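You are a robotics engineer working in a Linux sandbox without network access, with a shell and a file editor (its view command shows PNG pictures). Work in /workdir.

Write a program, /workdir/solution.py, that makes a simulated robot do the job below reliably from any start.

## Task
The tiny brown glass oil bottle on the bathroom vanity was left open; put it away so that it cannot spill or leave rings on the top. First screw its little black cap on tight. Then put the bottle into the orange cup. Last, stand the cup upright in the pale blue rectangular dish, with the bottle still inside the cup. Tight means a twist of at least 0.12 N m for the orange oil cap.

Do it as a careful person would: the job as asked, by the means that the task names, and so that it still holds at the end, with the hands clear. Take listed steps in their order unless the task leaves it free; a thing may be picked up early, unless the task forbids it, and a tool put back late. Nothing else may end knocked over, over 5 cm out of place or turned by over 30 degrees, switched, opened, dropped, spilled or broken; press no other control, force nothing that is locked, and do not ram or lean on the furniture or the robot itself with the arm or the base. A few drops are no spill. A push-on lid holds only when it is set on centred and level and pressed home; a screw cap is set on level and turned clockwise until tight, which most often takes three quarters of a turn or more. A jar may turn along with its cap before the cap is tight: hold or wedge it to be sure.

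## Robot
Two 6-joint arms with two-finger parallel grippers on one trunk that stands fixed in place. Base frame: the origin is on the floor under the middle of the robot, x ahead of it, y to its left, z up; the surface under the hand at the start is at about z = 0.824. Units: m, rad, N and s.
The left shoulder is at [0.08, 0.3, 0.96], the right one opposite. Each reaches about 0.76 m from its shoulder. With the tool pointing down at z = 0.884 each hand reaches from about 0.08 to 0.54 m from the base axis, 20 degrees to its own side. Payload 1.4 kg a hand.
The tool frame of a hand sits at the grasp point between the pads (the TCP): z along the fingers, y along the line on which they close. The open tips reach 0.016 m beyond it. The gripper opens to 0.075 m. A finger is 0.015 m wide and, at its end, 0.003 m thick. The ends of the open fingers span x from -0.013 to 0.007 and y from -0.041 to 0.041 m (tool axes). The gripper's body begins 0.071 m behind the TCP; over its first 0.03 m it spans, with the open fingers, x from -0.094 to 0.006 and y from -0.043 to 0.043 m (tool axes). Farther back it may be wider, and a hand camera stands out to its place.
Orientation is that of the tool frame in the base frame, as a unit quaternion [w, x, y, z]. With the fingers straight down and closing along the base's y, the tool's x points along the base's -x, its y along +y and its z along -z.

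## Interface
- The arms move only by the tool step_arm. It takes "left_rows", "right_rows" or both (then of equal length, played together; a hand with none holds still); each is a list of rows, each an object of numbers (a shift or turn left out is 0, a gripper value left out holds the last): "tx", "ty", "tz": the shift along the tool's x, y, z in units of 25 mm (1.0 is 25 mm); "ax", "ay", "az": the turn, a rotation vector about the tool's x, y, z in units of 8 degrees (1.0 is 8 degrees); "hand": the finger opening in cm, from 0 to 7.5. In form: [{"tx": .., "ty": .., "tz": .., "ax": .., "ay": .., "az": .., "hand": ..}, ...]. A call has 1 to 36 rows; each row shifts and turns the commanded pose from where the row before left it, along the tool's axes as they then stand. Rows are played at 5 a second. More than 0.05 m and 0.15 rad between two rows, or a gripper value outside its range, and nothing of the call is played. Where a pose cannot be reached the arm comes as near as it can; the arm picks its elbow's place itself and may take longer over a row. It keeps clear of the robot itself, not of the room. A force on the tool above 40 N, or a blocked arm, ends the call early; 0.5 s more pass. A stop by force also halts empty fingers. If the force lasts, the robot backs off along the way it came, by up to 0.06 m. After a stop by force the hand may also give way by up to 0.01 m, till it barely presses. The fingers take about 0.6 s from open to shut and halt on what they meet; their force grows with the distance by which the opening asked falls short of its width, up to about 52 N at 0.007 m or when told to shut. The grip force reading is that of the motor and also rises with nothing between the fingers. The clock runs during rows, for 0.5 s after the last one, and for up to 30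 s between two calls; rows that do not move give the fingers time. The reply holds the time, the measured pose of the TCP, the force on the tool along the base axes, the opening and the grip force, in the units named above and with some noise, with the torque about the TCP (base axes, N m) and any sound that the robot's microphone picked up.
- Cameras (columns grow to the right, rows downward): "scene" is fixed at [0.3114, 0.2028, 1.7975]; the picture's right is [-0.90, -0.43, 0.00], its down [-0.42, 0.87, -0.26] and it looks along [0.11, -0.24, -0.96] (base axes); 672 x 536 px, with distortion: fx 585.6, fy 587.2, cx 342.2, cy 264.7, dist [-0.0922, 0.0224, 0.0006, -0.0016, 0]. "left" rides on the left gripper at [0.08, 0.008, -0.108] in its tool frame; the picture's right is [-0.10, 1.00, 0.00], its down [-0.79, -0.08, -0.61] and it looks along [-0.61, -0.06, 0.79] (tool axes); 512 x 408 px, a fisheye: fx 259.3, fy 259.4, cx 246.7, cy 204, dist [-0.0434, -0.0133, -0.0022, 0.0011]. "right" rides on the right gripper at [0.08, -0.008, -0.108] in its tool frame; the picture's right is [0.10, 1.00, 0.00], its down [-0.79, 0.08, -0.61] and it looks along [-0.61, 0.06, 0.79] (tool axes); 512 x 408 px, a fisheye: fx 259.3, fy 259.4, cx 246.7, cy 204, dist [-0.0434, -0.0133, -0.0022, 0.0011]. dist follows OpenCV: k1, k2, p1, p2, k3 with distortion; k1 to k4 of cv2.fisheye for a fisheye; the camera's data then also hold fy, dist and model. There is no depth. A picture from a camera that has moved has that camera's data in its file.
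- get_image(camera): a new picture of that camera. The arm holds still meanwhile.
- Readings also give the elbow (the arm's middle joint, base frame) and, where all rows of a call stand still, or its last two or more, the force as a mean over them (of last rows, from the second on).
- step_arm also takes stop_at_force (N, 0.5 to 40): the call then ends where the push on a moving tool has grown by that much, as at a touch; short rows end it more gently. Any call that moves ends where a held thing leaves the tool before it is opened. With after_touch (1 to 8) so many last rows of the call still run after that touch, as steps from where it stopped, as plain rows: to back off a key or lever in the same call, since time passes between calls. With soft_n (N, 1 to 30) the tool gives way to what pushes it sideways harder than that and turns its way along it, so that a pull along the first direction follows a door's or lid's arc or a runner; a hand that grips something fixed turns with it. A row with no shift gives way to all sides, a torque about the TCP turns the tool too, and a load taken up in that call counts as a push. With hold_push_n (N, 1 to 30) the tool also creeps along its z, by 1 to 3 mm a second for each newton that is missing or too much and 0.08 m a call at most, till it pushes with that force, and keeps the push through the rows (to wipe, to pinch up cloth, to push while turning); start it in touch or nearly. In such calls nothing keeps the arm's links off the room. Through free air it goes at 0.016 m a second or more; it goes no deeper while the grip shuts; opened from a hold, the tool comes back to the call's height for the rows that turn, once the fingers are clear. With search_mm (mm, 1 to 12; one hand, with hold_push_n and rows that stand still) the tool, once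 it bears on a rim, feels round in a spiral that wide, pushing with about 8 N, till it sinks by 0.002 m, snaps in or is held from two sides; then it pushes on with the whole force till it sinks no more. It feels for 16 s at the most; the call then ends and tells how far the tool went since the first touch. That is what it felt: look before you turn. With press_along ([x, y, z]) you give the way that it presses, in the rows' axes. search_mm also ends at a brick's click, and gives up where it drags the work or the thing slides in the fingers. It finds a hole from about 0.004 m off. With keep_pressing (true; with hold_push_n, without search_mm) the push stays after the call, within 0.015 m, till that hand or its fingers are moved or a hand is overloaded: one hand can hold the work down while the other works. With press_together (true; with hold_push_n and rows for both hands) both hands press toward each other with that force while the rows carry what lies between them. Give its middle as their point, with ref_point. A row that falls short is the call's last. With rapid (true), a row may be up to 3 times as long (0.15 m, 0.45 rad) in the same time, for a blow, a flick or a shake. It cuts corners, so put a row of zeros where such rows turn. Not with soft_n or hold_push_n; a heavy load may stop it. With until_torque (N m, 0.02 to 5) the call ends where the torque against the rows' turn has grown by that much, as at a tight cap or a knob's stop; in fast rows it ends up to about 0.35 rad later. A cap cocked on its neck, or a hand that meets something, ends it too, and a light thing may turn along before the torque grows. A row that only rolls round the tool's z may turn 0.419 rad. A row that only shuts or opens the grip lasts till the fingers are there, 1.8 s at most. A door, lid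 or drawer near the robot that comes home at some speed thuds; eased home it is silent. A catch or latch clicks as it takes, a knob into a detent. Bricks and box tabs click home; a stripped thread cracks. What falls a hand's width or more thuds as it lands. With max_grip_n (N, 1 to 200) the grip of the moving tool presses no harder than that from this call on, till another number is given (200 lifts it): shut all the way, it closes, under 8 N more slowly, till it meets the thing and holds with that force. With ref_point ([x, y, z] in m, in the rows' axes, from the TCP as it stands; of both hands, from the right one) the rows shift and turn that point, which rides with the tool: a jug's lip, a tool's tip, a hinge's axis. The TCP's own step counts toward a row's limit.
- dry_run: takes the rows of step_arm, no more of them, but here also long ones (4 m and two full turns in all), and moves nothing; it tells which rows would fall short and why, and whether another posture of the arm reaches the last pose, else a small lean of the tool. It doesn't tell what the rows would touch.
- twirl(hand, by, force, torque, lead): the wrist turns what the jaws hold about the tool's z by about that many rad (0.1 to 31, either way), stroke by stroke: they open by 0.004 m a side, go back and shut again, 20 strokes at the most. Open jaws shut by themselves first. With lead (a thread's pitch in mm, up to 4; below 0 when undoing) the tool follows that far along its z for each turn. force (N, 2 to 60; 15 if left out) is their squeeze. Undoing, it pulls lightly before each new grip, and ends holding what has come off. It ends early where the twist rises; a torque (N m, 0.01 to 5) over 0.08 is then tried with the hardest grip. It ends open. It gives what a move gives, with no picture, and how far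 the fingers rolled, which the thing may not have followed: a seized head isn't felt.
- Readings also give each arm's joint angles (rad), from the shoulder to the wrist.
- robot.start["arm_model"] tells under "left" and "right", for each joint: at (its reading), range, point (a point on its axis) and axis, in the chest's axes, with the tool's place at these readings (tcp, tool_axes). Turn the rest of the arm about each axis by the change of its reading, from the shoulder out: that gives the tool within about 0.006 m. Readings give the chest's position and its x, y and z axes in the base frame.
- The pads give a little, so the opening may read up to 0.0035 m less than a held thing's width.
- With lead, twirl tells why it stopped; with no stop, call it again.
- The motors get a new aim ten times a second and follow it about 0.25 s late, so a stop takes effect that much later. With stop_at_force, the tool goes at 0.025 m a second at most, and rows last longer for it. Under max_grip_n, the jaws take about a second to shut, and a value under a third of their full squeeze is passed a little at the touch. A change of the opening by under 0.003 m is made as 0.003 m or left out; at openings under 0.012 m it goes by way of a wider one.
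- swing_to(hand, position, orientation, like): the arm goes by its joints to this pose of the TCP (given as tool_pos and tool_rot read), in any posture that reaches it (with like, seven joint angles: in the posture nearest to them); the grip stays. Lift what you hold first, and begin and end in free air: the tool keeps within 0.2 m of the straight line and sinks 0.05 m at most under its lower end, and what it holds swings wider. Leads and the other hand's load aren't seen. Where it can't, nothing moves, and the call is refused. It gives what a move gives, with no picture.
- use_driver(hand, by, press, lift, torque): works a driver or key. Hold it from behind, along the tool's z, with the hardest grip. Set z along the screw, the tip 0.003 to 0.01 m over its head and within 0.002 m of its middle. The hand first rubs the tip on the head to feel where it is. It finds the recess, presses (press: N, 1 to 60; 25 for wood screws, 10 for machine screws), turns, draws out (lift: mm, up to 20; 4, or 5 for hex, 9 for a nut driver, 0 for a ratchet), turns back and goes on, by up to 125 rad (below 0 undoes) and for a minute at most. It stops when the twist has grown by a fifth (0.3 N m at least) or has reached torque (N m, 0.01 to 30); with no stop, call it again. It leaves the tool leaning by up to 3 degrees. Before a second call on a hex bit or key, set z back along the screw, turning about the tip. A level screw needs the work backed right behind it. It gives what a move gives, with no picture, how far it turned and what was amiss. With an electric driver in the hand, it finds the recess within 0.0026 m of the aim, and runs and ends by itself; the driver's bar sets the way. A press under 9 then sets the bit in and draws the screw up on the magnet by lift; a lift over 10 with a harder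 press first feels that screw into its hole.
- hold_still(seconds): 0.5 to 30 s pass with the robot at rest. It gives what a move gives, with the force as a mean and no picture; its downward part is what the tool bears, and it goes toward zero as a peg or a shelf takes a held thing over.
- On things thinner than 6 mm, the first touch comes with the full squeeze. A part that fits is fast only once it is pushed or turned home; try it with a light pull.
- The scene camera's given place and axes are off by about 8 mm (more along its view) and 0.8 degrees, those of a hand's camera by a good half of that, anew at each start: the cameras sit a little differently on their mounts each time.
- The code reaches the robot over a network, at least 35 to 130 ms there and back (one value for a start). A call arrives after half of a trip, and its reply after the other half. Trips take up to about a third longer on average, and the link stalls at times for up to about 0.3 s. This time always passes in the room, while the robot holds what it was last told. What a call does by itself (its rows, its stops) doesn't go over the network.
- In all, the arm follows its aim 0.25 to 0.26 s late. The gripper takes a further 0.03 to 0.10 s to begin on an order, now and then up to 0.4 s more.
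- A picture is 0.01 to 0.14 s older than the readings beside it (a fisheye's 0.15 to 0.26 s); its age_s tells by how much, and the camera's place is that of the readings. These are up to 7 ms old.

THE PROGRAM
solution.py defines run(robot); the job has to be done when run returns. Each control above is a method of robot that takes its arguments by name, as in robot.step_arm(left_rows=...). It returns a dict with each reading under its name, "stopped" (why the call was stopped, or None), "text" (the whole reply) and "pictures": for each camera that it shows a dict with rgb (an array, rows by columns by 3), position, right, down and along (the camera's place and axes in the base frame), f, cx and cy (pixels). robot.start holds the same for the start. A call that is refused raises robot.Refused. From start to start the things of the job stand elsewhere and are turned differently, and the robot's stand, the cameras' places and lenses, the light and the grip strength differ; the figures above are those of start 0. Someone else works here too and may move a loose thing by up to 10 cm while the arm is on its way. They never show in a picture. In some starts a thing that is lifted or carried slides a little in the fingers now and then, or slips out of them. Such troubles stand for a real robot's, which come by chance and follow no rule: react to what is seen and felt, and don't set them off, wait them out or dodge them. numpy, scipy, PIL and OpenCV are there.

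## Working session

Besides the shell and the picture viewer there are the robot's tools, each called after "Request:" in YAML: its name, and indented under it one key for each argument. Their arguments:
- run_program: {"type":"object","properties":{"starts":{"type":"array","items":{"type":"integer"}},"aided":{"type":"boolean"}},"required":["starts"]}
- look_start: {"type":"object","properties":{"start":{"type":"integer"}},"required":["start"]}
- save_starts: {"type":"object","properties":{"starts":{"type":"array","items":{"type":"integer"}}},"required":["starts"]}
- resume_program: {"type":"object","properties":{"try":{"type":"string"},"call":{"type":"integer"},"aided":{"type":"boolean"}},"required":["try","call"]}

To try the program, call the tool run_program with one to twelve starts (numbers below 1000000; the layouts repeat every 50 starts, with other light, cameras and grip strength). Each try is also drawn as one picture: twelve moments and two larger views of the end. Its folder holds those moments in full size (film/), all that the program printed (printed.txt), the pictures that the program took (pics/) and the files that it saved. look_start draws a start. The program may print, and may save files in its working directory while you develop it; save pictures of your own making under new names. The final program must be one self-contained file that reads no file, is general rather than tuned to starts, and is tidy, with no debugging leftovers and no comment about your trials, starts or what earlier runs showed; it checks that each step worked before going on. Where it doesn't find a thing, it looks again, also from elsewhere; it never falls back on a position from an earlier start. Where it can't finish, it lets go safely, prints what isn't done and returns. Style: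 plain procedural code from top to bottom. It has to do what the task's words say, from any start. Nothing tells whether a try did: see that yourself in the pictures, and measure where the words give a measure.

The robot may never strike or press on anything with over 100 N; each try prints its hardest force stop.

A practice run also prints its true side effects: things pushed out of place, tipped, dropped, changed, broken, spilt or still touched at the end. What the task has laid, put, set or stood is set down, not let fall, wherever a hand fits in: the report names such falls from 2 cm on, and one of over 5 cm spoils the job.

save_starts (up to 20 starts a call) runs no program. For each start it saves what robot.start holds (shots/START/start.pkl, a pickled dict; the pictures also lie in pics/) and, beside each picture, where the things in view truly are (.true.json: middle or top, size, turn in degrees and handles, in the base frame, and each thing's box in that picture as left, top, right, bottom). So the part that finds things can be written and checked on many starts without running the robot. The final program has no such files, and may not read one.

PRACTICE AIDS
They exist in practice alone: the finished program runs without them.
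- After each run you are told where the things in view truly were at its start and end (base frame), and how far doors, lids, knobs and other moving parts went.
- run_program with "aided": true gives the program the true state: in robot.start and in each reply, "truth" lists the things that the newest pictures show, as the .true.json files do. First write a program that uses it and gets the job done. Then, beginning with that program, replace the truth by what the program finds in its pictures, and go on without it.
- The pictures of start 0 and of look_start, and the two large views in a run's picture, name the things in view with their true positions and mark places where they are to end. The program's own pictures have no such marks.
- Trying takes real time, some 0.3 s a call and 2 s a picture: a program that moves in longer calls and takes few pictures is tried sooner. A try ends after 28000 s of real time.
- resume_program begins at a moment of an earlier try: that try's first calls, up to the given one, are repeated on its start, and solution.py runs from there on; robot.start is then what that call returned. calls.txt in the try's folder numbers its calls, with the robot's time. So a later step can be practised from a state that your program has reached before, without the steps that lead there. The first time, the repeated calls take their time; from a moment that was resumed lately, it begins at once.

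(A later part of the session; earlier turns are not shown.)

```bash
cd /workdir && cat mk.sh && wc -l src/*.py && cat src/a_base.py
```

```text
#!/bin/sh
cd /workdir; cat src/a_base.py src/b_see.py src/c_move.py src/d_look.py src/e_job.py "$@" src/dev.py > solution.py
  360 src/a_base.py
  423 src/b_see.py
  174 src/c_move.py
   87 src/d_look.py
   55 src/dev.py
  148 src/e_job.py
   39 src/f_cap.py
 1286 total
"""Cap the oil bottle, put it into the orange cup and stand the cup in the blue dish."""
import functools

import cv2
import numpy as np
from scipy.ndimage import gaussian_filter, map_coordinates
from scipy.spatial import ConvexHull
from scipy.spatial.transform import Rotation

MM = 0.001
DEG = np.pi / 180
UP = np.array([0.0, 0.0, 1.0])
HANDS = ("left", "right")
JOINTS = [0, 1, 3, 4, 5, 6]
TOP = 0.829

S = {}


# ---------------------------------------------------------------- geometry
# A pose is a pair (position, rotation matrix).

def unit(v):
    return v / (np.linalg.norm(v, axis=-1, keepdims=True) + 1e-12)


def turn(v):
    """Rotation matrix of a rotation vector."""
    return cv2.Rodrigues(np.asarray(v, float))[0]


def turn_of(R):
    """Rotation vector of a rotation matrix."""
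    return Rotation.from_matrix(R).as_rotvec()


def compose(a, b):
    return a[0] + a[1] @ b[0], a[1] @ b[1]


def inverse(a):
    return -a[1].T @ a[0], a[1].T


def apply(pose, points):
    return points @ pose[1].T + pose[0]


def shifted(pose, by):
    return pose[0] + np.asarray(by, float), pose[1]


def turned_about(pose, point, vector):
    R = turn(vector)
    return point + R @ (pose[0] - point), R @ pose[1]


def difference(a, b):
    """Shift and turn, in base axes, that lead from pose b to pose a."""
    return np.r_[a[0] - b[0], turn_of(a[1] @ b[1].T)]


def between(a, b, t):
    d = difference(b, a) * t
    return a[0] + d[:3], turn(d[3:]) @ a[1]


def heading(angle):
    return np.array([np.cos(angle), np.sin(angle), 0.0])


def bearing(v):
    return np.arctan2(v[1], v[0])


def tool_at(point, axes, depth):
    """The tool's pose with these axes that has this point between its pads, depth beyond the TCP."""
    return point - axes[:, 2] * depth, axes


def flat_distance(a, b):
    return float(np.linalg.norm((a - b)[:2]))


def leaning(azimuth, tilt):
    """Tool axes with the fingers tilted from straight down toward azimuth, closing level."""
    return turn(UP * azimuth) @ turn([0, -tilt, 0]) @ np.diag([-1.0, 1.0, -1.0])


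# ---------------------------------------------------------------- shapes
# A shape is a list of convex parts, each given by its corners.

def lathe(profile):
    a = np.linspace(0, 2 * np.pi, 48, endpoint=False)
    return np.vstack([np.c_[r * np.cos(a), r * np.sin(a), np.full(48, h)] for r, h in profile]) * MM


def slab(levels):
    return np.array([[x, y, z] for xs, ys, z in levels for x in xs for y in ys], float) * MM


SHAPES = {
    "cap": [lathe([(9.1, 0), (9.1, 15.0), (8.3, 15.8)])],
    "bottle": [lathe([(11.8, 0), (13.6, 2), (13.6, 40), (12.4, 42.7), (7, 49.2)]),
               lathe([(6.9, 49), (6.9, 52)]), lathe([(6, 51), (6, 60)])],
    "cup": [lathe([(26.9, 0), (27.8, 1.5), (33.4, 85.1)])],
}
DISH = np.array([65, 45, 20]) * MM
LABEL_TOP = 37 * MM
NECK_TOP = 60 * MM
CAP_SEAT = 50.5 * MM
CUP_FLOOR = 6 * MM
DISH_FLOOR = 4 * MM
DISH_CELL = 3 * MM


def radius(name):
    return max(part[:, 0].max() for part in S["shape"][name])


def height(name):
    return max(part[:, 2].max() for part in S["shape"][name])


# What a hand's camera sees of a finger's edge: tool x, distance from the pad, tool z.
FINGER_EDGE = np.array([[-39.75, 0, -35.81], [-17.52, 0, -1.12], [-4.15, 0, 14.11], [6.08, 0, 13.99],
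                        [6.15, 2.55, 14.84], [7.32, 6.75, -13.87], [8.74, 20.35, -50.32]]) * MM


def hand_shape(opening):
    """The fingers, the gripper's body, its motors and the camera on its stalk, in tool axes."""
    levels = [((-6, 6.5), 2.6, 15), ((-28, 7.3), 7, -14), ((-47, 8), 17, -38), ((-66, 8), 22, -50), ((-94, 8), 26, -58)]
    parts = [slab([(xs, (side * opening / MM / 2, side * (opening / MM / 2 + thick)), z)
                   for xs, thick, z in levels[i:i + 2]]) for side in (-1, 1) for i in range(4)]
    wide = max(43, opening / MM / 2 + 27)
    boxes = [((-94, 7), (-wide, wide), -57, -72), ((-94, 6), (-43, 43), -72, -88), ((-94, -76), (-20, 20), -88, -110),
             ((-78, -10), (-34, 34), -88, -190), ((-12, 72), (-14, 14), -116, -130), ((69, 101), (-22, 22), -105, -139)]
    return parts + [slab([(xs, ys, near), (xs, ys, far)]) for xs, ys, near, far in boxes]


# ---------------------------------------------------------------- arms

def read_pose(hand):
    w, x, y, z = S["now"][hand + "_tool_rot"]
    return np.array(S["now"][hand + "_tool_pos"]), Rotation.from_quat([x, y, z, w]).as_matrix()


def read_joints(hand):
    return np.array(S["now"][hand + "_joint angles"])[JOINTS]


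def opening(hand):
    return S["now"][hand + "_width"]


def load_arm(start, hand):
    model = start["arm_model"][hand]
    chest = np.array(start["chest position"]), np.array(start["chest axes"]).T
    axes = Rotation.from_matrix(np.array(model["tool_axes"]).T).as_matrix()
    return {"at": np.array(model["at"])[JOINTS], "range": np.array(model["range"])[JOINTS],
            "points": apply(chest, np.array(model["point"])[JOINTS]),
            "axes": unit(np.array(model["axis"])[JOINTS]) @ chest[1].T,
            "tool": compose(chest, (np.array(model["tcp"]), axes))}


def chain(hand, q):
    """The tool's pose at joint angles q, with a point on each joint's axis and that axis."""
    arm = S["arm"][hand]
    frame, points, axes = (np.zeros(3), np.eye(3)), [], []
    for point, axis, angle in zip(arm["points"], arm["axes"], q - arm["at"]):
        points.append(apply(frame, point))
        axes.append(frame[1] @ axis)
        frame = turned_about(frame, points[-1], axes[-1] * angle)
    return compose(frame, arm["tool"]), np.array(points), np.array(axes)


def solve_joints(hand, pose, q=None):
    """Joint angles that give this pose with the elbow up, or None."""
    arm = S["arm"][hand]
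    low, high = arm["range"][:, 0] - 0.1, arm["range"][:, 1] + 0.1
    low[2] = 0.25
    q = arm["at"] if q is None else q
    for _ in range(25):
        tool, points, axes = chain(hand, q)
        error = difference(pose, tool) * [1, 1, 1, 0.2, 0.2, 0.2]
        if np.linalg.norm(error) < 2e-5:
            return q
        J = np.vstack([np.cross(axes, tool[0] - points).T, 0.2 * axes.T])
        step = J.T @ np.linalg.solve(J @ J.T + 1e-5 * np.eye(6), error)
        q, before = np.clip(q + step * min(1, 0.5 / np.abs(step).max()), low, high), q
        if np.abs(q - before).max() < 1e-5:
            break
    return None


def reachable(hand, pose):
    """Whether the arm takes this true pose with some room left in every joint."""
    q = solve_joints(hand, pose)
    if q is None:
        return False
    q, limits = q - value(("zero", hand)), S["arm"][hand]["range"]
    return bool(np.all(q > limits[:, 0] + 0.08) and np.all(q < limits[:, 1] - 0.08) and q[2] > 0.45)


def shoulder(hand):
    return S["arm"][hand]["points"][0]


# ---------------------------------------------------------------- belief
# One Gaussian holds what is unknown: how the joints and cameras differ from their readings,
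# and where the things are. A thing's pose is kept in the base frame or in the hand that holds it.

def add_unknown(name, spread, mean=0.0):
    n, k = len(S["x"]), len(spread)
    S["slot"][name] = slice(n, n + k)
    S["x"] = np.r_[S["x"], np.zeros(k) + mean]
    S["P"] = np.pad(S["P"], (0, k))
    S["P"][n:, n:] = np.diag(np.square(spread))


def reset_unknown(name, mean, spread):
    s = S["slot"][name]
    S["x"][s] = mean
    S["P"][s, :] = S["P"][:, s] = 0
    S["P"][s, s] = np.diag(np.square(spread))


def loosen(name, spread):
    s = S["slot"][name]
    S["P"][s, s] += np.diag(np.square(spread))


def value(name, x=None):
    return (S["x"] if x is None else x)[S["slot"][name]]


PLAY = np.array([0.13, 0.08, 0.1, 0.12, 0.14, 0.14]) * DEG
BACKLASH = np.array([0.18, 0.0, 0.04, 0.08, 0.1, 0.05]) * DEG


def posture(hand, q, side):
    """What the errors of an arm depend on: its joints' axes, their load and the side of their play."""
    tool, points, axes = chain(hand, q)
    weights = [(points[2], 2, 15.0), (points[3], 3, 10.0), ((points[5] + tool[0]) / 2, 6, 10.0)]
    load = sum(weight * (np.cross(at - points, -UP) * axes).sum(1) * (np.arange(6) < last)
               for at, last, weight in weights)
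    return {"q": q, "points": points, "axes": axes, "load": load, "side": side}


def joint_errors(hand, stance, x=None):
    sag = np.r_[0, value(("sag", hand), x), 0, 0] * (stance["load"] - [0, 6, 3.5, 0.4, 0, 0])
    return value(("zero", hand), x) + value(("play", hand), x) + sag - BACKLASH * stance["side"]


def note_posture(hand):
    """Follows the joints: each one that has moved has a new place within its play."""
    q, old = read_joints(hand), S["stance"][hand]
    moved = q - old["q"]
    keep = np.exp(-np.maximum(np.abs(moved) - 0.001, 0) / 0.03)
    s = S["slot"]["play", hand]
    S["x"][s] *= keep
    S["P"][s, :] *= keep[:, None]
    S["P"][:, s] *= keep
    loosen(("play", hand), PLAY * np.sqrt(1 - keep ** 2))
    S["stance"][hand] = posture(hand, q, np.clip(old["side"] + moved / 0.004, -1, 1))


def tool_pose(hand, x=None, read=None):
    """Where the tool truly is."""
    stance = S["stance"][hand]
    pose = read or S["read"][hand]
    for point, axis, error in list(zip(stance["points"], stance["axes"], joint_errors(hand, stance, x)))[::-1]:
        pose = turned_about(pose, point, axis * error)
    return pose


def as_read(hand, pose):
    """The reading that the tool will have when it truly is at this pose."""
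    q = solve_joints(hand, pose, S["stance"][hand]["q"])
    stance = S["stance"][hand] if q is None else posture(hand, q, S["stance"][hand]["side"])
    for point, axis, error in list(zip(stance["points"], stance["axes"], joint_errors(hand, stance)))[::-1]:
        pose = turned_about(pose, point, -axis * error)
    return pose


def local_pose(name, x=None):
    v = value(name, x)
    return v[:3].copy(), turn(v[3:]) @ S["axes"][name]


def thing_pose(name, x=None):
    holder = S["holder"][name]
    return compose(tool_pose(holder, x), local_pose(name, x)) if holder else local_pose(name, x)


def place_of(name):
    return thing_pose(name)[0]


def slopes(pose_at):
    """How a pose shifts and turns with each unknown."""
    x, (p, R) = S["x"], pose_at(S["x"])
    J = np.zeros((6, len(x)))
    for i, step in enumerate(np.eye(len(x)) * 1e-6):
        p2, R2 = pose_at(x + step)
        M = R2 @ R.T
        J[:, i] = np.r_[p2 - p, M[2, 1], M[0, 2], M[1, 0]] / 1e-6
    return J


def hand_over(name, holder):
    """From now on the thing rides with this hand (None: it stays where it is)."""
    def local(x):
        pose = thing_pose(name, x)
        return compose(inverse(tool_pose(holder, x)), pose) if holder else pose
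    s, (p, R) = S["slot"][name], local(S["x"])
    F = np.eye(len(S["x"]))
    F[s] = slopes(local)
    S["P"] = F @ S["P"] @ F.T
    S["x"][s], S["axes"][name], S["holder"][name] = np.r_[p, 0, 0, 0], R, holder
    loosen(name, [1e-4] * 6)


def stand_at(name, place, spread, floor=TOP):
    """Believes the thing to stand upright at about this place."""
    S["holder"][name], S["axes"][name] = None, np.eye(3)
    reset_unknown(name, [place[0], place[1], floor, 0, 0, 0],
                  [spread, spread, 0.2 * MM if floor == TOP else 2 * MM] + [0.1 * DEG] * 3)
    S["known"].add(name)


def learn(J, error, spread):
    """Takes in a linear measurement of the unknowns."""
    gain = S["P"] @ J.T @ np.linalg.inv(J @ S["P"] @ J.T + np.diag(np.square(spread)))
    S["x"] = S["x"] + gain @ error
    S["P"] = S["P"] - gain @ J @ S["P"]
    S["P"] = (S["P"] + S["P"].T) / 2


def begin(robot):
    start = robot.start
    S.clear()
    S.update(robot=robot, now=start, x=np.zeros(0), P=np.zeros((0, 0)), slot={}, axes={}, holder={},
             known=set(), arm={}, stance={}, read={}, aim={}, mount={}, white={}, rays={}, vanity=None, dish=None,
             shape=dict(SHAPES), loose=set(SHAPES), grip={}, taken_from={})
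    for hand in HANDS:
        S["arm"][hand] = load_arm(start, hand)
        S["stance"][hand] = posture(hand, read_joints(hand), np.zeros(6))
        S["read"][hand] = S["aim"][hand] = read_pose(hand)
        S["mount"][hand] = compose(inverse(read_pose(hand)), stated_pose(start["pictures"][hand]))
        add_unknown(("zero", hand), np.array([0.6, 0.8, 1.2, 1.5, 1.8, 2.0]) * DEG)
        add_unknown(("sag", hand), np.array([0.08, 0.15, 0.3]) * DEG, np.array([0.02, 0.2, 0.2]) * DEG)
        add_unknown(("play", hand), PLAY)
        add_unknown(("camera", hand), [4 * MM, 4 * MM, 8 * MM] + [0.35 * DEG] * 3)
    add_unknown(("camera", "scene"), [7 * MM, 7 * MM, 14 * MM] + [0.7 * DEG] * 3)
    for name in SHAPES:
        add_unknown(name, [1.0] * 6)
        S["holder"][name], S["axes"][name] = None, np.eye(3)
```

```bash
cd /workdir && cat src/b_see.py
```

```text
# ---------------------------------------------------------------- cameras

def stated_pose(picture):
    axes = np.array([picture["right"], picture["down"], picture["along"]]).T
    return np.array(picture["position"]), Rotation.from_matrix(axes).as_matrix()


def camera_pose(view, x=None):
    name = view["camera"]
    v = value(("camera", name), x)
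    pose = compose(tool_pose(name, x), S["mount"][name]) if name in HANDS else stated_pose(view)
    return compose(pose, (v[:3], turn(v[3:])))


def bend(angle, k):
    a2 = angle * angle
    return angle * (1 + a2 * (k[0] + a2 * (k[1] + a2 * (k[2] + a2 * k[3]))))


def project(view, camera, points):
    """Pixels of points given in the frame in which the camera has this pose."""
    v, k = (points - camera[0]) @ camera[1], view["dist"]
    if view["model"] == "fisheye":
        r = np.hypot(v[..., 0], v[..., 1]) + 1e-12
        scale = bend(np.minimum(np.arctan2(r, v[..., 2]), 1.7), k) / r
        u, w = v[..., 0] * scale, v[..., 1] * scale
    else:
        depth = np.maximum(v[..., 2], 0.02)
        a, b = v[..., 0] / depth, v[..., 1] / depth
        r2 = np.minimum(a * a + b * b, 1.5)
        scale = 1 + r2 * (k[0] + r2 * (k[1] + r2 * k[4]))
        u = a * scale + 2 * k[2] * a * b + k[3] * (r2 + 2 * a * a)
        w = b * scale + k[2] * (r2 + 2 * b * b) + 2 * k[3] * a * b
    return np.stack([view["f"] * u + view["cx"], view["fy"] * w + view["cy"]], -1)


def fisheye_rays(view):
    """The line of sight of each pixel, in the camera's axes."""
    if view["camera"] not in S["rays"]:
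        rows, columns = np.indices(view["lit"].shape)
        u, w = (columns - view["cx"]) / view["f"], (rows - view["cy"]) / view["fy"]
        r, angles = np.hypot(u, w) + 1e-9, np.linspace(0, 1.5, 100)
        angle = np.interp(r, bend(angles, view["dist"]), angles)
        S["rays"][view["camera"]] = np.stack([u / r * np.sin(angle), w / r * np.sin(angle), np.cos(angle)], -1)
    return S["rays"][view["camera"]]


def take_view(camera):
    """A new picture, with its colours set against those of the vanity's top."""
    view = dict(S["robot"].get_image(camera=camera)["pictures"][camera], camera=camera)
    if camera in HANDS:
        S["read"][camera] = compose(stated_pose(view), inverse(S["mount"][camera]))
    view["raw"] = np.asarray(view["rgb"], np.float32)
    view["lit"] = cv2.erode((cv2.blur(view["raw"].max(2), (5, 5)) > 4).astype(np.uint8), np.ones((7, 7), np.uint8),
                            borderType=cv2.BORDER_CONSTANT, borderValue=0) > 0
    if camera not in S["white"]:
        S["white"][camera] = top_colour(view)
    view["colour"] = cv2.GaussianBlur(view["raw"], (0, 0), 0.6) / S["white"][camera]
    return view


def top_colour(view):
    """The tint of the bright, warm pixels, which are mostly the vanity's top."""
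    pixels = cv2.blur(view["raw"], (5, 5))[::3, ::3].reshape(-1, 3)
    pixels = pixels[(pixels.max(1) < 250) & (pixels[:, 0] > 1.04 * pixels[:, 2])]
    level = pixels.mean(1)
    colour = np.median(pixels[level > np.percentile(level, 80)], axis=0)
    return colour / colour.mean()


def sample(image, pixels):
    at = [pixels[..., 1], pixels[..., 0]]
    if image.ndim == 2:
        return map_coordinates(image, at, order=0)
    return np.stack([map_coordinates(image[..., c], at, order=1, mode="nearest") for c in range(3)], -1)


def ramp(v, low, high):
    return np.clip((v - low) / (high - low), 0, 1)


def likeness(name, colour):
    """How much a colour looks like that of this thing, from 0 to 1."""
    logs = np.log(colour + 10)
    red, yellow, level = logs[..., 0] - logs[..., 1], logs[..., 1] - logs[..., 2], colour.max(-1)
    if name == "cup":
        return ramp(red, 0.15, 0.3) * ramp(yellow, 0.2, 0.4) * ramp(level, 35, 65)
    if name == "dish":
        return ramp(-red, 0.03, 0.08) * ramp(-red - yellow, 0.08, 0.16) * ramp(level, 30, 60)
    if name == "bottle":
        return ramp(-level, -150, -110) * ramp(red, -0.1, 0.05)
    return ramp(-level, -180, -140) * ramp(-red, -0.35, -0.15)


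def contrast(name, inside, outside):
    """How much these colours on either side of an edge look like the outline of this thing."""
    if name == "cup":
        return likeness(name, inside) * (1 - likeness(name, outside))
    darker = np.log(outside.max(-1) + 10) - np.log(inside.max(-1) + 10)
    return likeness(name, inside) * ramp(darker, 0.15, 0.5)


# ---------------------------------------------------------------- outlines

def part_outline(corners, eye, step):
    """Points round the outline of a convex part seen from eye, and the way it runs at each."""
    forward = unit(corners.mean(0) - eye)
    across = unit(np.cross(forward, np.eye(3)[np.argmin(np.abs(forward))]))
    v = (corners - eye) @ np.array([across, np.cross(forward, across), forward]).T
    flat = v[:, :2] / np.maximum(v[:, 2:], 0.05 * np.linalg.norm(v, axis=1, keepdims=True))
    order = cv2.convexHull((flat * 1000).astype(np.float32), clockwise=False, returnPoints=False)[:, 0]
    order = np.r_[order, order[0]]
    lengths = np.arccos(np.clip((unit(v[order[1:]]) * unit(v[order[:-1]])).sum(1), -1, 1)) + 1e-9
    run = np.r_[0, np.cumsum(lengths)]
    at = np.linspace(0, run[-1], int(np.clip(run[-1] / step, 16, 240)), endpoint=False)
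    points = np.stack([np.interp(at, run, corners[order, i]) for i in range(3)], 1)
    return points, unit(np.roll(points, -1, 0) - np.roll(points, 1, 0))


def pixels_and_normals(view, camera, points, ways):
    pixels = project(view, camera, points)
    run = unit(project(view, camera, points + ways * 1e-4) - pixels)
    return pixels, np.stack([run[..., 1], -run[..., 0]], -1)


def shape_outline(view, camera, parts):
    """The outline of a shape in its own frame, in which the camera has this pose."""
    outlines = [part_outline(part, camera[0], 1.5 / view["f"]) for part in parts]
    if len(parts) > 1:
        polygons = [project(view, camera, points).astype(np.float32) for points, _ in outlines]
        for i, (points, ways) in enumerate(outlines):
            free = [all(cv2.pointPolygonTest(other, (float(u), float(v)), True) < -0.5
                        for j, other in enumerate(polygons) if j != i) for u, v in polygons[i]]
            outlines[i] = points[free], ways[free]
    return np.vstack([o[0] for o in outlines]), np.vstack([o[1] for o in outlines])


def finger_outline(hand):
    points, ways = [], []
    for side in (-1, 1):
        edge = (FINGER_EDGE + [0, opening(hand) / 2, 0]) * [1, side, 1]
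        for a, b, n in zip(edge, edge[1:], (8, 10, 3, 2, 14, 14)):
            points += [a + (b - a) * (i + 0.5) / n for i in range(n)]
            ways += [unit(b - a) * side] * n
    return np.array(points), np.array(ways)


def outline_of(view, name, camera, most=1000):
    """Points on the outline, the way it runs there and how far each can be trusted."""
    if name == "fingers":
        points, ways = finger_outline(view["camera"])
    else:
        points, ways = shape_outline(view, camera, S["shape"][name])
    holder = S["holder"].get(name)
    if holder and name != "cup" and (holder != view["camera"] or S["grip"][holder] is GRIPS["body"]):
        low, high = S["grip"][holder]["bare"]
        bare = (points[:, 2] > low) & (points[:, 2] < high)
        if bare.sum() > 4:
            points, ways = points[bare], ways[bare]
    keep = slice(None, None, max(1, len(points) // most))
    trust = np.where((points[:, 2] < LABEL_TOP) & (name == "bottle"), 0.2, 1.0)
    return points[keep], ways[keep], trust[keep]


def paint(view, camera, parts):
    mask = np.zeros(view["lit"].shape, np.uint8)
    for part in parts:
        if ((part - camera[0]) @ camera[1][:, 2]).max() > 0.01:
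            pixels = project(view, camera, part_outline(part, camera[0], 0.02)[0])
            cv2.fillPoly(mask, [np.round(np.clip(pixels, -2000, 2000)).astype(np.int32)], 1)
    return mask


def grown(mask, by):
    return cv2.dilate(mask, cv2.getStructuringElement(cv2.MORPH_ELLIPSE, (2 * by + 1, 2 * by + 1))) > 0


def covered(view, name, x):
    """The pixels where the hands hide this thing, or the vanity's edge does for a camera that hangs below it."""
    camera, mask = camera_pose(view, x), ~view["lit"]
    for hand in HANDS:
        own = hand == view["camera"]
        if own or hand != S["holder"].get(name) or name == "cup" or view["camera"] == "scene":
            parts = hand_shape(opening(hand))[:10 if own else None]
            mask = mask | grown(paint(view, compose(inverse(tool_pose(hand, x)), camera), parts), 2 if own else 4)
        if view["camera"] == "scene":
            joints = S["stance"][hand]["points"]
            block = slab([((-45, 45), (-45, 45), z) for z in (-45, 45)])
            mask = mask | (paint(view, camera, [np.vstack([a + block, b + block]) for a, b in zip(joints, joints[1:])]) > 0)
    below = TOP + 4 * MM - camera[0][2]
    if below > 0:
        eye, axes = compose(inverse(S["vanity"]), camera)
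        rays = fisheye_rays(view) @ axes.T
        crossing = eye[:2] + rays[..., :2] * below / np.maximum(rays[..., 2:], 1e-3)
        mask = mask | (rays[..., 2] < 0) | (crossing.min(-1) > -4 * MM)
    return mask


def clear_pixels(view, name, x=None):
    """Where the outline of this thing, or of the fingers, can show."""
    camera = camera_pose(view, x)
    hidden = ~view["lit"] if name == "fingers" else covered(view, name, x)
    for other in S["known"] - {name}:
        pose = thing_pose(other, x)
        if other == "cup" and name in S["known"]:
            place = thing_pose(name, x)[0]
            if flat_distance(place, camera[0]) < flat_distance(pose[0], camera[0]) - radius("cup"):
                continue
        hidden = hidden | grown(paint(view, compose(inverse(pose), camera), S["shape"][other]), 2)
    return (~hidden).astype(np.uint8)


def seen_from(view, name, x=None):
    """The camera's pose in the frame of a thing, or in that of its own tool for the fingers."""
    frame = tool_pose(view["camera"], x) if name == "fingers" else thing_pose(name, x)
    return compose(inverse(frame), camera_pose(view, x))


def pixel_slopes(view, camera, points):
    """How the pixels of these points move as the camera shifts and turns."""
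    pixels = project(view, camera, points)
    return np.stack([(project(view, (camera[0] + e[:3], turn(e[3:]) @ camera[1]), points) - pixels) / 1e-6
                     for e in np.eye(6) * 1e-6], -1)


def outline_score(view, name, pixels, normals, trust, clear, least_visible=0.3):
    """The share of the visible outline that the picture bears out."""
    gap = normals * (2.5 if name == "cup" else 1.8)
    weight = sample(clear, pixels) * trust
    fits = contrast(name, sample(view["colour"], pixels - gap), sample(view["colour"], pixels + gap))
    return (fits * weight).sum(-1) / np.maximum(weight.sum(-1), least_visible * trust.sum())


def find_edges(view, name, pixels, normals, reach):
    """How far along each normal the thing's edge lies, and how sure that is."""
    steps = np.arange(-reach - 2, reach + 2.01, 0.5)
    along = pixels[:, None] + normals[:, None] * steps[:, None]
    raw, colour = sample(view["raw"], along), sample(view["colour"], along)
    slope = np.linalg.norm(raw[:, 2:] - raw[:, :-2], axis=2)
    fits = contrast(name, colour[:, :-8], colour[:, 8:])
    best = np.argmax(slope[:, 3:-3] * fits * np.exp(-0.5 * (steps[4:-4] / reach) ** 2), axis=1)
    rows = np.arange(len(best))
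    near = best[:, None] + np.arange(7)
    peak = slope[rows, best + 3]
    weights = np.maximum(slope[rows[:, None], near] - 0.3 * peak[:, None], 0) + 1e-9
    return (weights * steps[near + 1]).sum(1) / weights.sum(1), fits[rows, best] * ramp(peak, 4, 25)


def rough_match(view, name, J, x, P):
    """Slides the outline over the picture, as far as it is in doubt, and pulls x to the best fit."""
    camera, clear = seen_from(view, name, x), clear_pixels(view, name, x)
    points, ways, trust = outline_of(view, name, camera, 60)
    pixels, normals = pixels_and_normals(view, camera, points, ways)
    moves = pixel_slopes(view, camera, points) @ J
    middle = pixels - pixels.mean(0)
    H = np.vstack([moves.mean(0), np.einsum("ij,ijk->k", middle, moves) / (middle ** 2).sum()])
    spread = np.sqrt(np.diag(H @ P @ H.T))
    size = np.sqrt((middle ** 2).sum(1).mean())
    spans = np.minimum(3.5 * spread * [1, 1, size] + [3, 3, 0], [60, 60, 0.25 * size])
    grids = [np.arange(-(span // 1.5), span // 1.5 + 1) * 1.5 for span in spans]
    tries = np.stack(np.meshgrid(*grids), -1).reshape(-1, 3) / [1, 1, size]
    scores = np.concatenate([outline_score(view, name, pixels + part[:, None, :2] + middle * part[:, None, 2:],
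                                           normals, trust, clear)
                             for part in np.array_split(tries, len(tries) // 3000 + 1)])
    scores -= 0.006 * ((tries / (spread + [1, 1, 1 / size])) ** 2).sum(1)
    if scores.max() < 0.25:
        return x, P
    gain = P @ H.T @ np.linalg.inv(H @ P @ H.T + np.diag([1.0, 1.0, 2 / size ** 2]))
    return x + gain @ tries[np.argmax(scores)], P - gain @ H @ P


def fit_outlines(view, names, J):
    """The belief that best explains the edges of these things; how well each fits, and how much of it shows."""
    x, P, n = S["x"], S["P"], len(S["x"])
    for name in names:
        x, P = rough_match(view, name, J[name], x, P)
    slack = np.tile([0.25, 0.2, 0.2] if view["camera"] in HANDS else [0.6, 1.0, 1.0], len(names))
    prior = np.diag(np.r_[np.zeros(n), slack ** -2.0])
    prior[:n, :n] = np.linalg.inv(S["P"])
    state, mean = np.r_[x, 0 * slack], np.r_[S["x"], 0 * slack]
    for reach in (4, 3, 2, 2):
        rows, offsets, weights, shares = [], [], [], []
        for i, name in enumerate(names):
            camera = seen_from(view, name, state[:n])
            points, ways, trust = outline_of(view, name, camera)
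            pixels, normals = pixels_and_normals(view, camera, points, ways)
            visible = trust * sample(clear_pixels(view, name, state[:n]), pixels)
            offset, sure = find_edges(view, name, pixels, normals, reach)
            A = np.zeros((len(points), len(state)))
            A[:, :n] = np.einsum("ij,ijk->ik", normals, pixel_slopes(view, camera, points)) @ J[name]
            A[:, n + 3 * i:n + 3 * i + 3] = np.c_[np.ones(len(points)), normals]
            rows.append(A)
            offsets.append(offset - A[:, n:] @ state[n:])
            weights.append(visible * sure ** 2 * min(0.5, 40 / len(points)) / 0.35 ** 2)
            shares.append((visible / trust.sum(), sure))
        A, offset, weight = np.vstack(rows), np.concatenate(offsets), np.concatenate(weights)
        step = np.zeros(len(state))
        for tolerance in (0.6, 0.4, 0.3, 0.3, 0.3):
            w = weight / (1 + ((offset - A @ step) / (tolerance * reach)) ** 2) ** 2
            information = prior + A.T @ (A * w[:, None])
            step = np.linalg.solve(information, A.T @ (w * offset) - prior @ (state - mean))
        state = state + step
    fits = {}
    for name, A, offset, (visible, sure) in zip(names, rows, offsets, shares):
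        good = visible * (sure > 0.3) * (np.abs(offset - A @ step) < 1.0)
        fits[name] = good.sum() / (visible.sum() + 1e-9), visible.sum()
    return state[:n], np.linalg.inv(information)[:n, :n], fits


LEAST_FIT = {"fingers": 0.3, "cup": 0.5, "bottle": 0.4, "cap": 0.55}


def share_in_view(view, name):
    camera = seen_from(view, name)
    points, _, trust = outline_of(view, name, camera)
    return np.average(sample(clear_pixels(view, name), project(view, camera, points)), weights=trust)


def study(view):
    """Corrects the belief by one picture. For each thing in view it tells whether it is where it was thought."""
    names = ["fingers"] if view["camera"] in HANDS else []
    names += [name for name in ("cup", "bottle", "cap") if name in S["known"] and share_in_view(view, name) > 0.25]
    J = {name: slopes(lambda x: seen_from(view, name, x)) for name in names}
    found = {}
    while names:
        x, P, fits = fit_outlines(view, names, J)
        worst = min(names, key=lambda name: fits[name][0] / LEAST_FIT[name] * (fits[name][1] > 0.2))
        if fits[worst][0] >= LEAST_FIT[worst] and fits[worst][1] > 0.2:
            S["x"], S["P"] = x, (P + P.T) / 2
            break
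        if fits[worst][1] > 0.2:
            found[worst] = False
        names.remove(worst)
    found.update({name: True for name in names})
    return found


# ---------------------------------------------------------------- finding things
# The vanity's frame lies on its near right corner, with x into the top and y along the front edge.

def grid(xs, ys, z=0.0):
    x, y = np.meshgrid(xs, ys, indexing="ij")
    return np.stack([x, y, np.full_like(x, z)], -1)


def best_edge(view, origin, angles, offsets, span):
    """The straight line, given by its normal's bearing and its offset, with the bright top on its far side."""
    level = np.log(view["colour"].max(-1) + 10)
    bright, best = np.percentile(level, 90), (-1, 0, 0)
    for angle in angles:
        frame = origin, turn(UP * angle)
        seen = sample(level, project(view, camera_pose(view), apply(frame, grid(offsets, span))))
        step = (seen[4:] - seen[:-4]) * (seen[:-4] > 0)
        scores = (np.sqrt(ramp(step, 0.1, 1.0)) * ramp(seen[4:], bright - 0.45, bright - 0.25)).mean(1)
        best = max(best, (scores.max(), angle, offsets[2 + np.argmax(scores)]))
    return best


def find_vanity(view):
    ahead = np.array([0.5, 0, TOP])
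    offsets, span = np.arange(-0.35, 0.15, 0.003), np.arange(-0.3, 0.3, 0.005)
    _, angle, _ = best_edge(view, ahead, np.arange(-90, 90, 1.5) * DEG, offsets, span)
    _, angle, offset = best_edge(view, ahead, angle + np.arange(-1.5, 1.6, 0.25) * DEG, offsets, span)
    front = ahead + heading(angle) * offset
    _, side, offset = best_edge(view, front, [angle + np.pi / 2], np.arange(-0.5, 0.1, 0.003), np.arange(-0.3, 0, 0.005))
    S["vanity"] = front + heading(side) * offset, turn(UP * angle)


def on_ledge(points):
    """Whether these points lie over the part of the top that runs round the front and right of the basin."""
    x, y, _ = np.moveaxis(apply(inverse(S["vanity"]), points), -1, 0)
    return (x > 0) & (y > 0) & (y < 0.65) & (x < np.where(y < 0.14, 0.34, 0.16))


def search(view, name, near=None):
    """The place on the top where the outline of this thing fits the picture best, and how well."""
    camera, clear = camera_pose(view), clear_pixels(view, name)
    hints = grown((likeness(name, view["colour"]) > 0.4) * clear, 12 if name == "cup" else 3)
    offsets = grid(np.arange(-14, 15, 2), np.arange(-14, 15, 2)).reshape(-1, 3) * MM @ S["vanity"][1].T
    cells = apply(S["vanity"], grid(np.arange(0.015, 0.25, 0.03), np.arange(0.015, 0.65, 0.03))).reshape(-1, 3)
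    if near is not None:
        cells = cells[np.linalg.norm(cells - near, axis=1) < 0.14]
    best, place = 0.0, None
    for cell in cells[on_ledge(cells)]:
        eye = shifted(camera, -cell)
        if sample(hints, project(view, eye, offsets + UP * 0.7 * height(name))).any():
            points, ways, trust = outline_of(view, name, eye, 40)
            pixels, normals = pixels_and_normals(view, eye, points + offsets[:, None], ways)
            scores = outline_score(view, name, pixels, normals, trust, clear, 0.65)
            if scores.max() > best:
                best, place = scores.max(), cell + offsets[np.argmax(scores)]
    return place, best


def dish_scores(view, points, angles):
    """How well a rectangle of the dish's size, at each of these points and turns, covers the blue patch."""
    pixels = project(view, camera_pose(view), points + UP * 0.8 * DISH[2])
    clear = sample(clear_pixels(view, "dish"), pixels).astype(np.float32)
    blue = (clear * likeness("dish", sample(view["colour"], pixels))).astype(np.float32)
    scores = []
    for angle in angles:
        beyond = (np.abs(grid(*[np.arange(-32, 33) * DISH_CELL] * 2) @ turn(UP * angle))[..., :2] - DISH[:2]).max(-1)
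        inside = ramp(-beyond, -DISH_CELL / 2, DISH_CELL / 2)
        rim = (1 - inside) * (beyond < 12 * MM)
        visible = cv2.filter2D(clear, -1, inside / inside.sum())
        scores.append(cv2.filter2D(blue, -1, (inside - rim) / inside.sum()) + 0.5 * (1 - visible))
    return np.array(scores)


def find_dish(view):
    """Keeps the dish where it was thought while that fits the picture. Tells whether it was found elsewhere."""
    points = apply(S["vanity"], grid(np.arange(-0.1, 0.45, DISH_CELL), np.arange(-0.1, 0.7, DISH_CELL)))
    angles = np.arange(0, np.pi, 5 * DEG)
    scores = dish_scores(view, points, angles) * on_ledge(points)
    best = np.unravel_index(np.argmax(scores), scores.shape)
    if S["dish"]:
        steps = np.arange(-36, 37) * DISH_CELL
        if dish_scores(view, apply(S["dish"], grid(steps, steps)), [0])[0, 35:38, 35:38].max() > scores[best] - 0.05:
            return False
    if scores[best] < 0.6:
        return False
    S["dish"] = points[best[1:]], S["vanity"][1] @ turn(UP * angles[best[0]])
    return True
```

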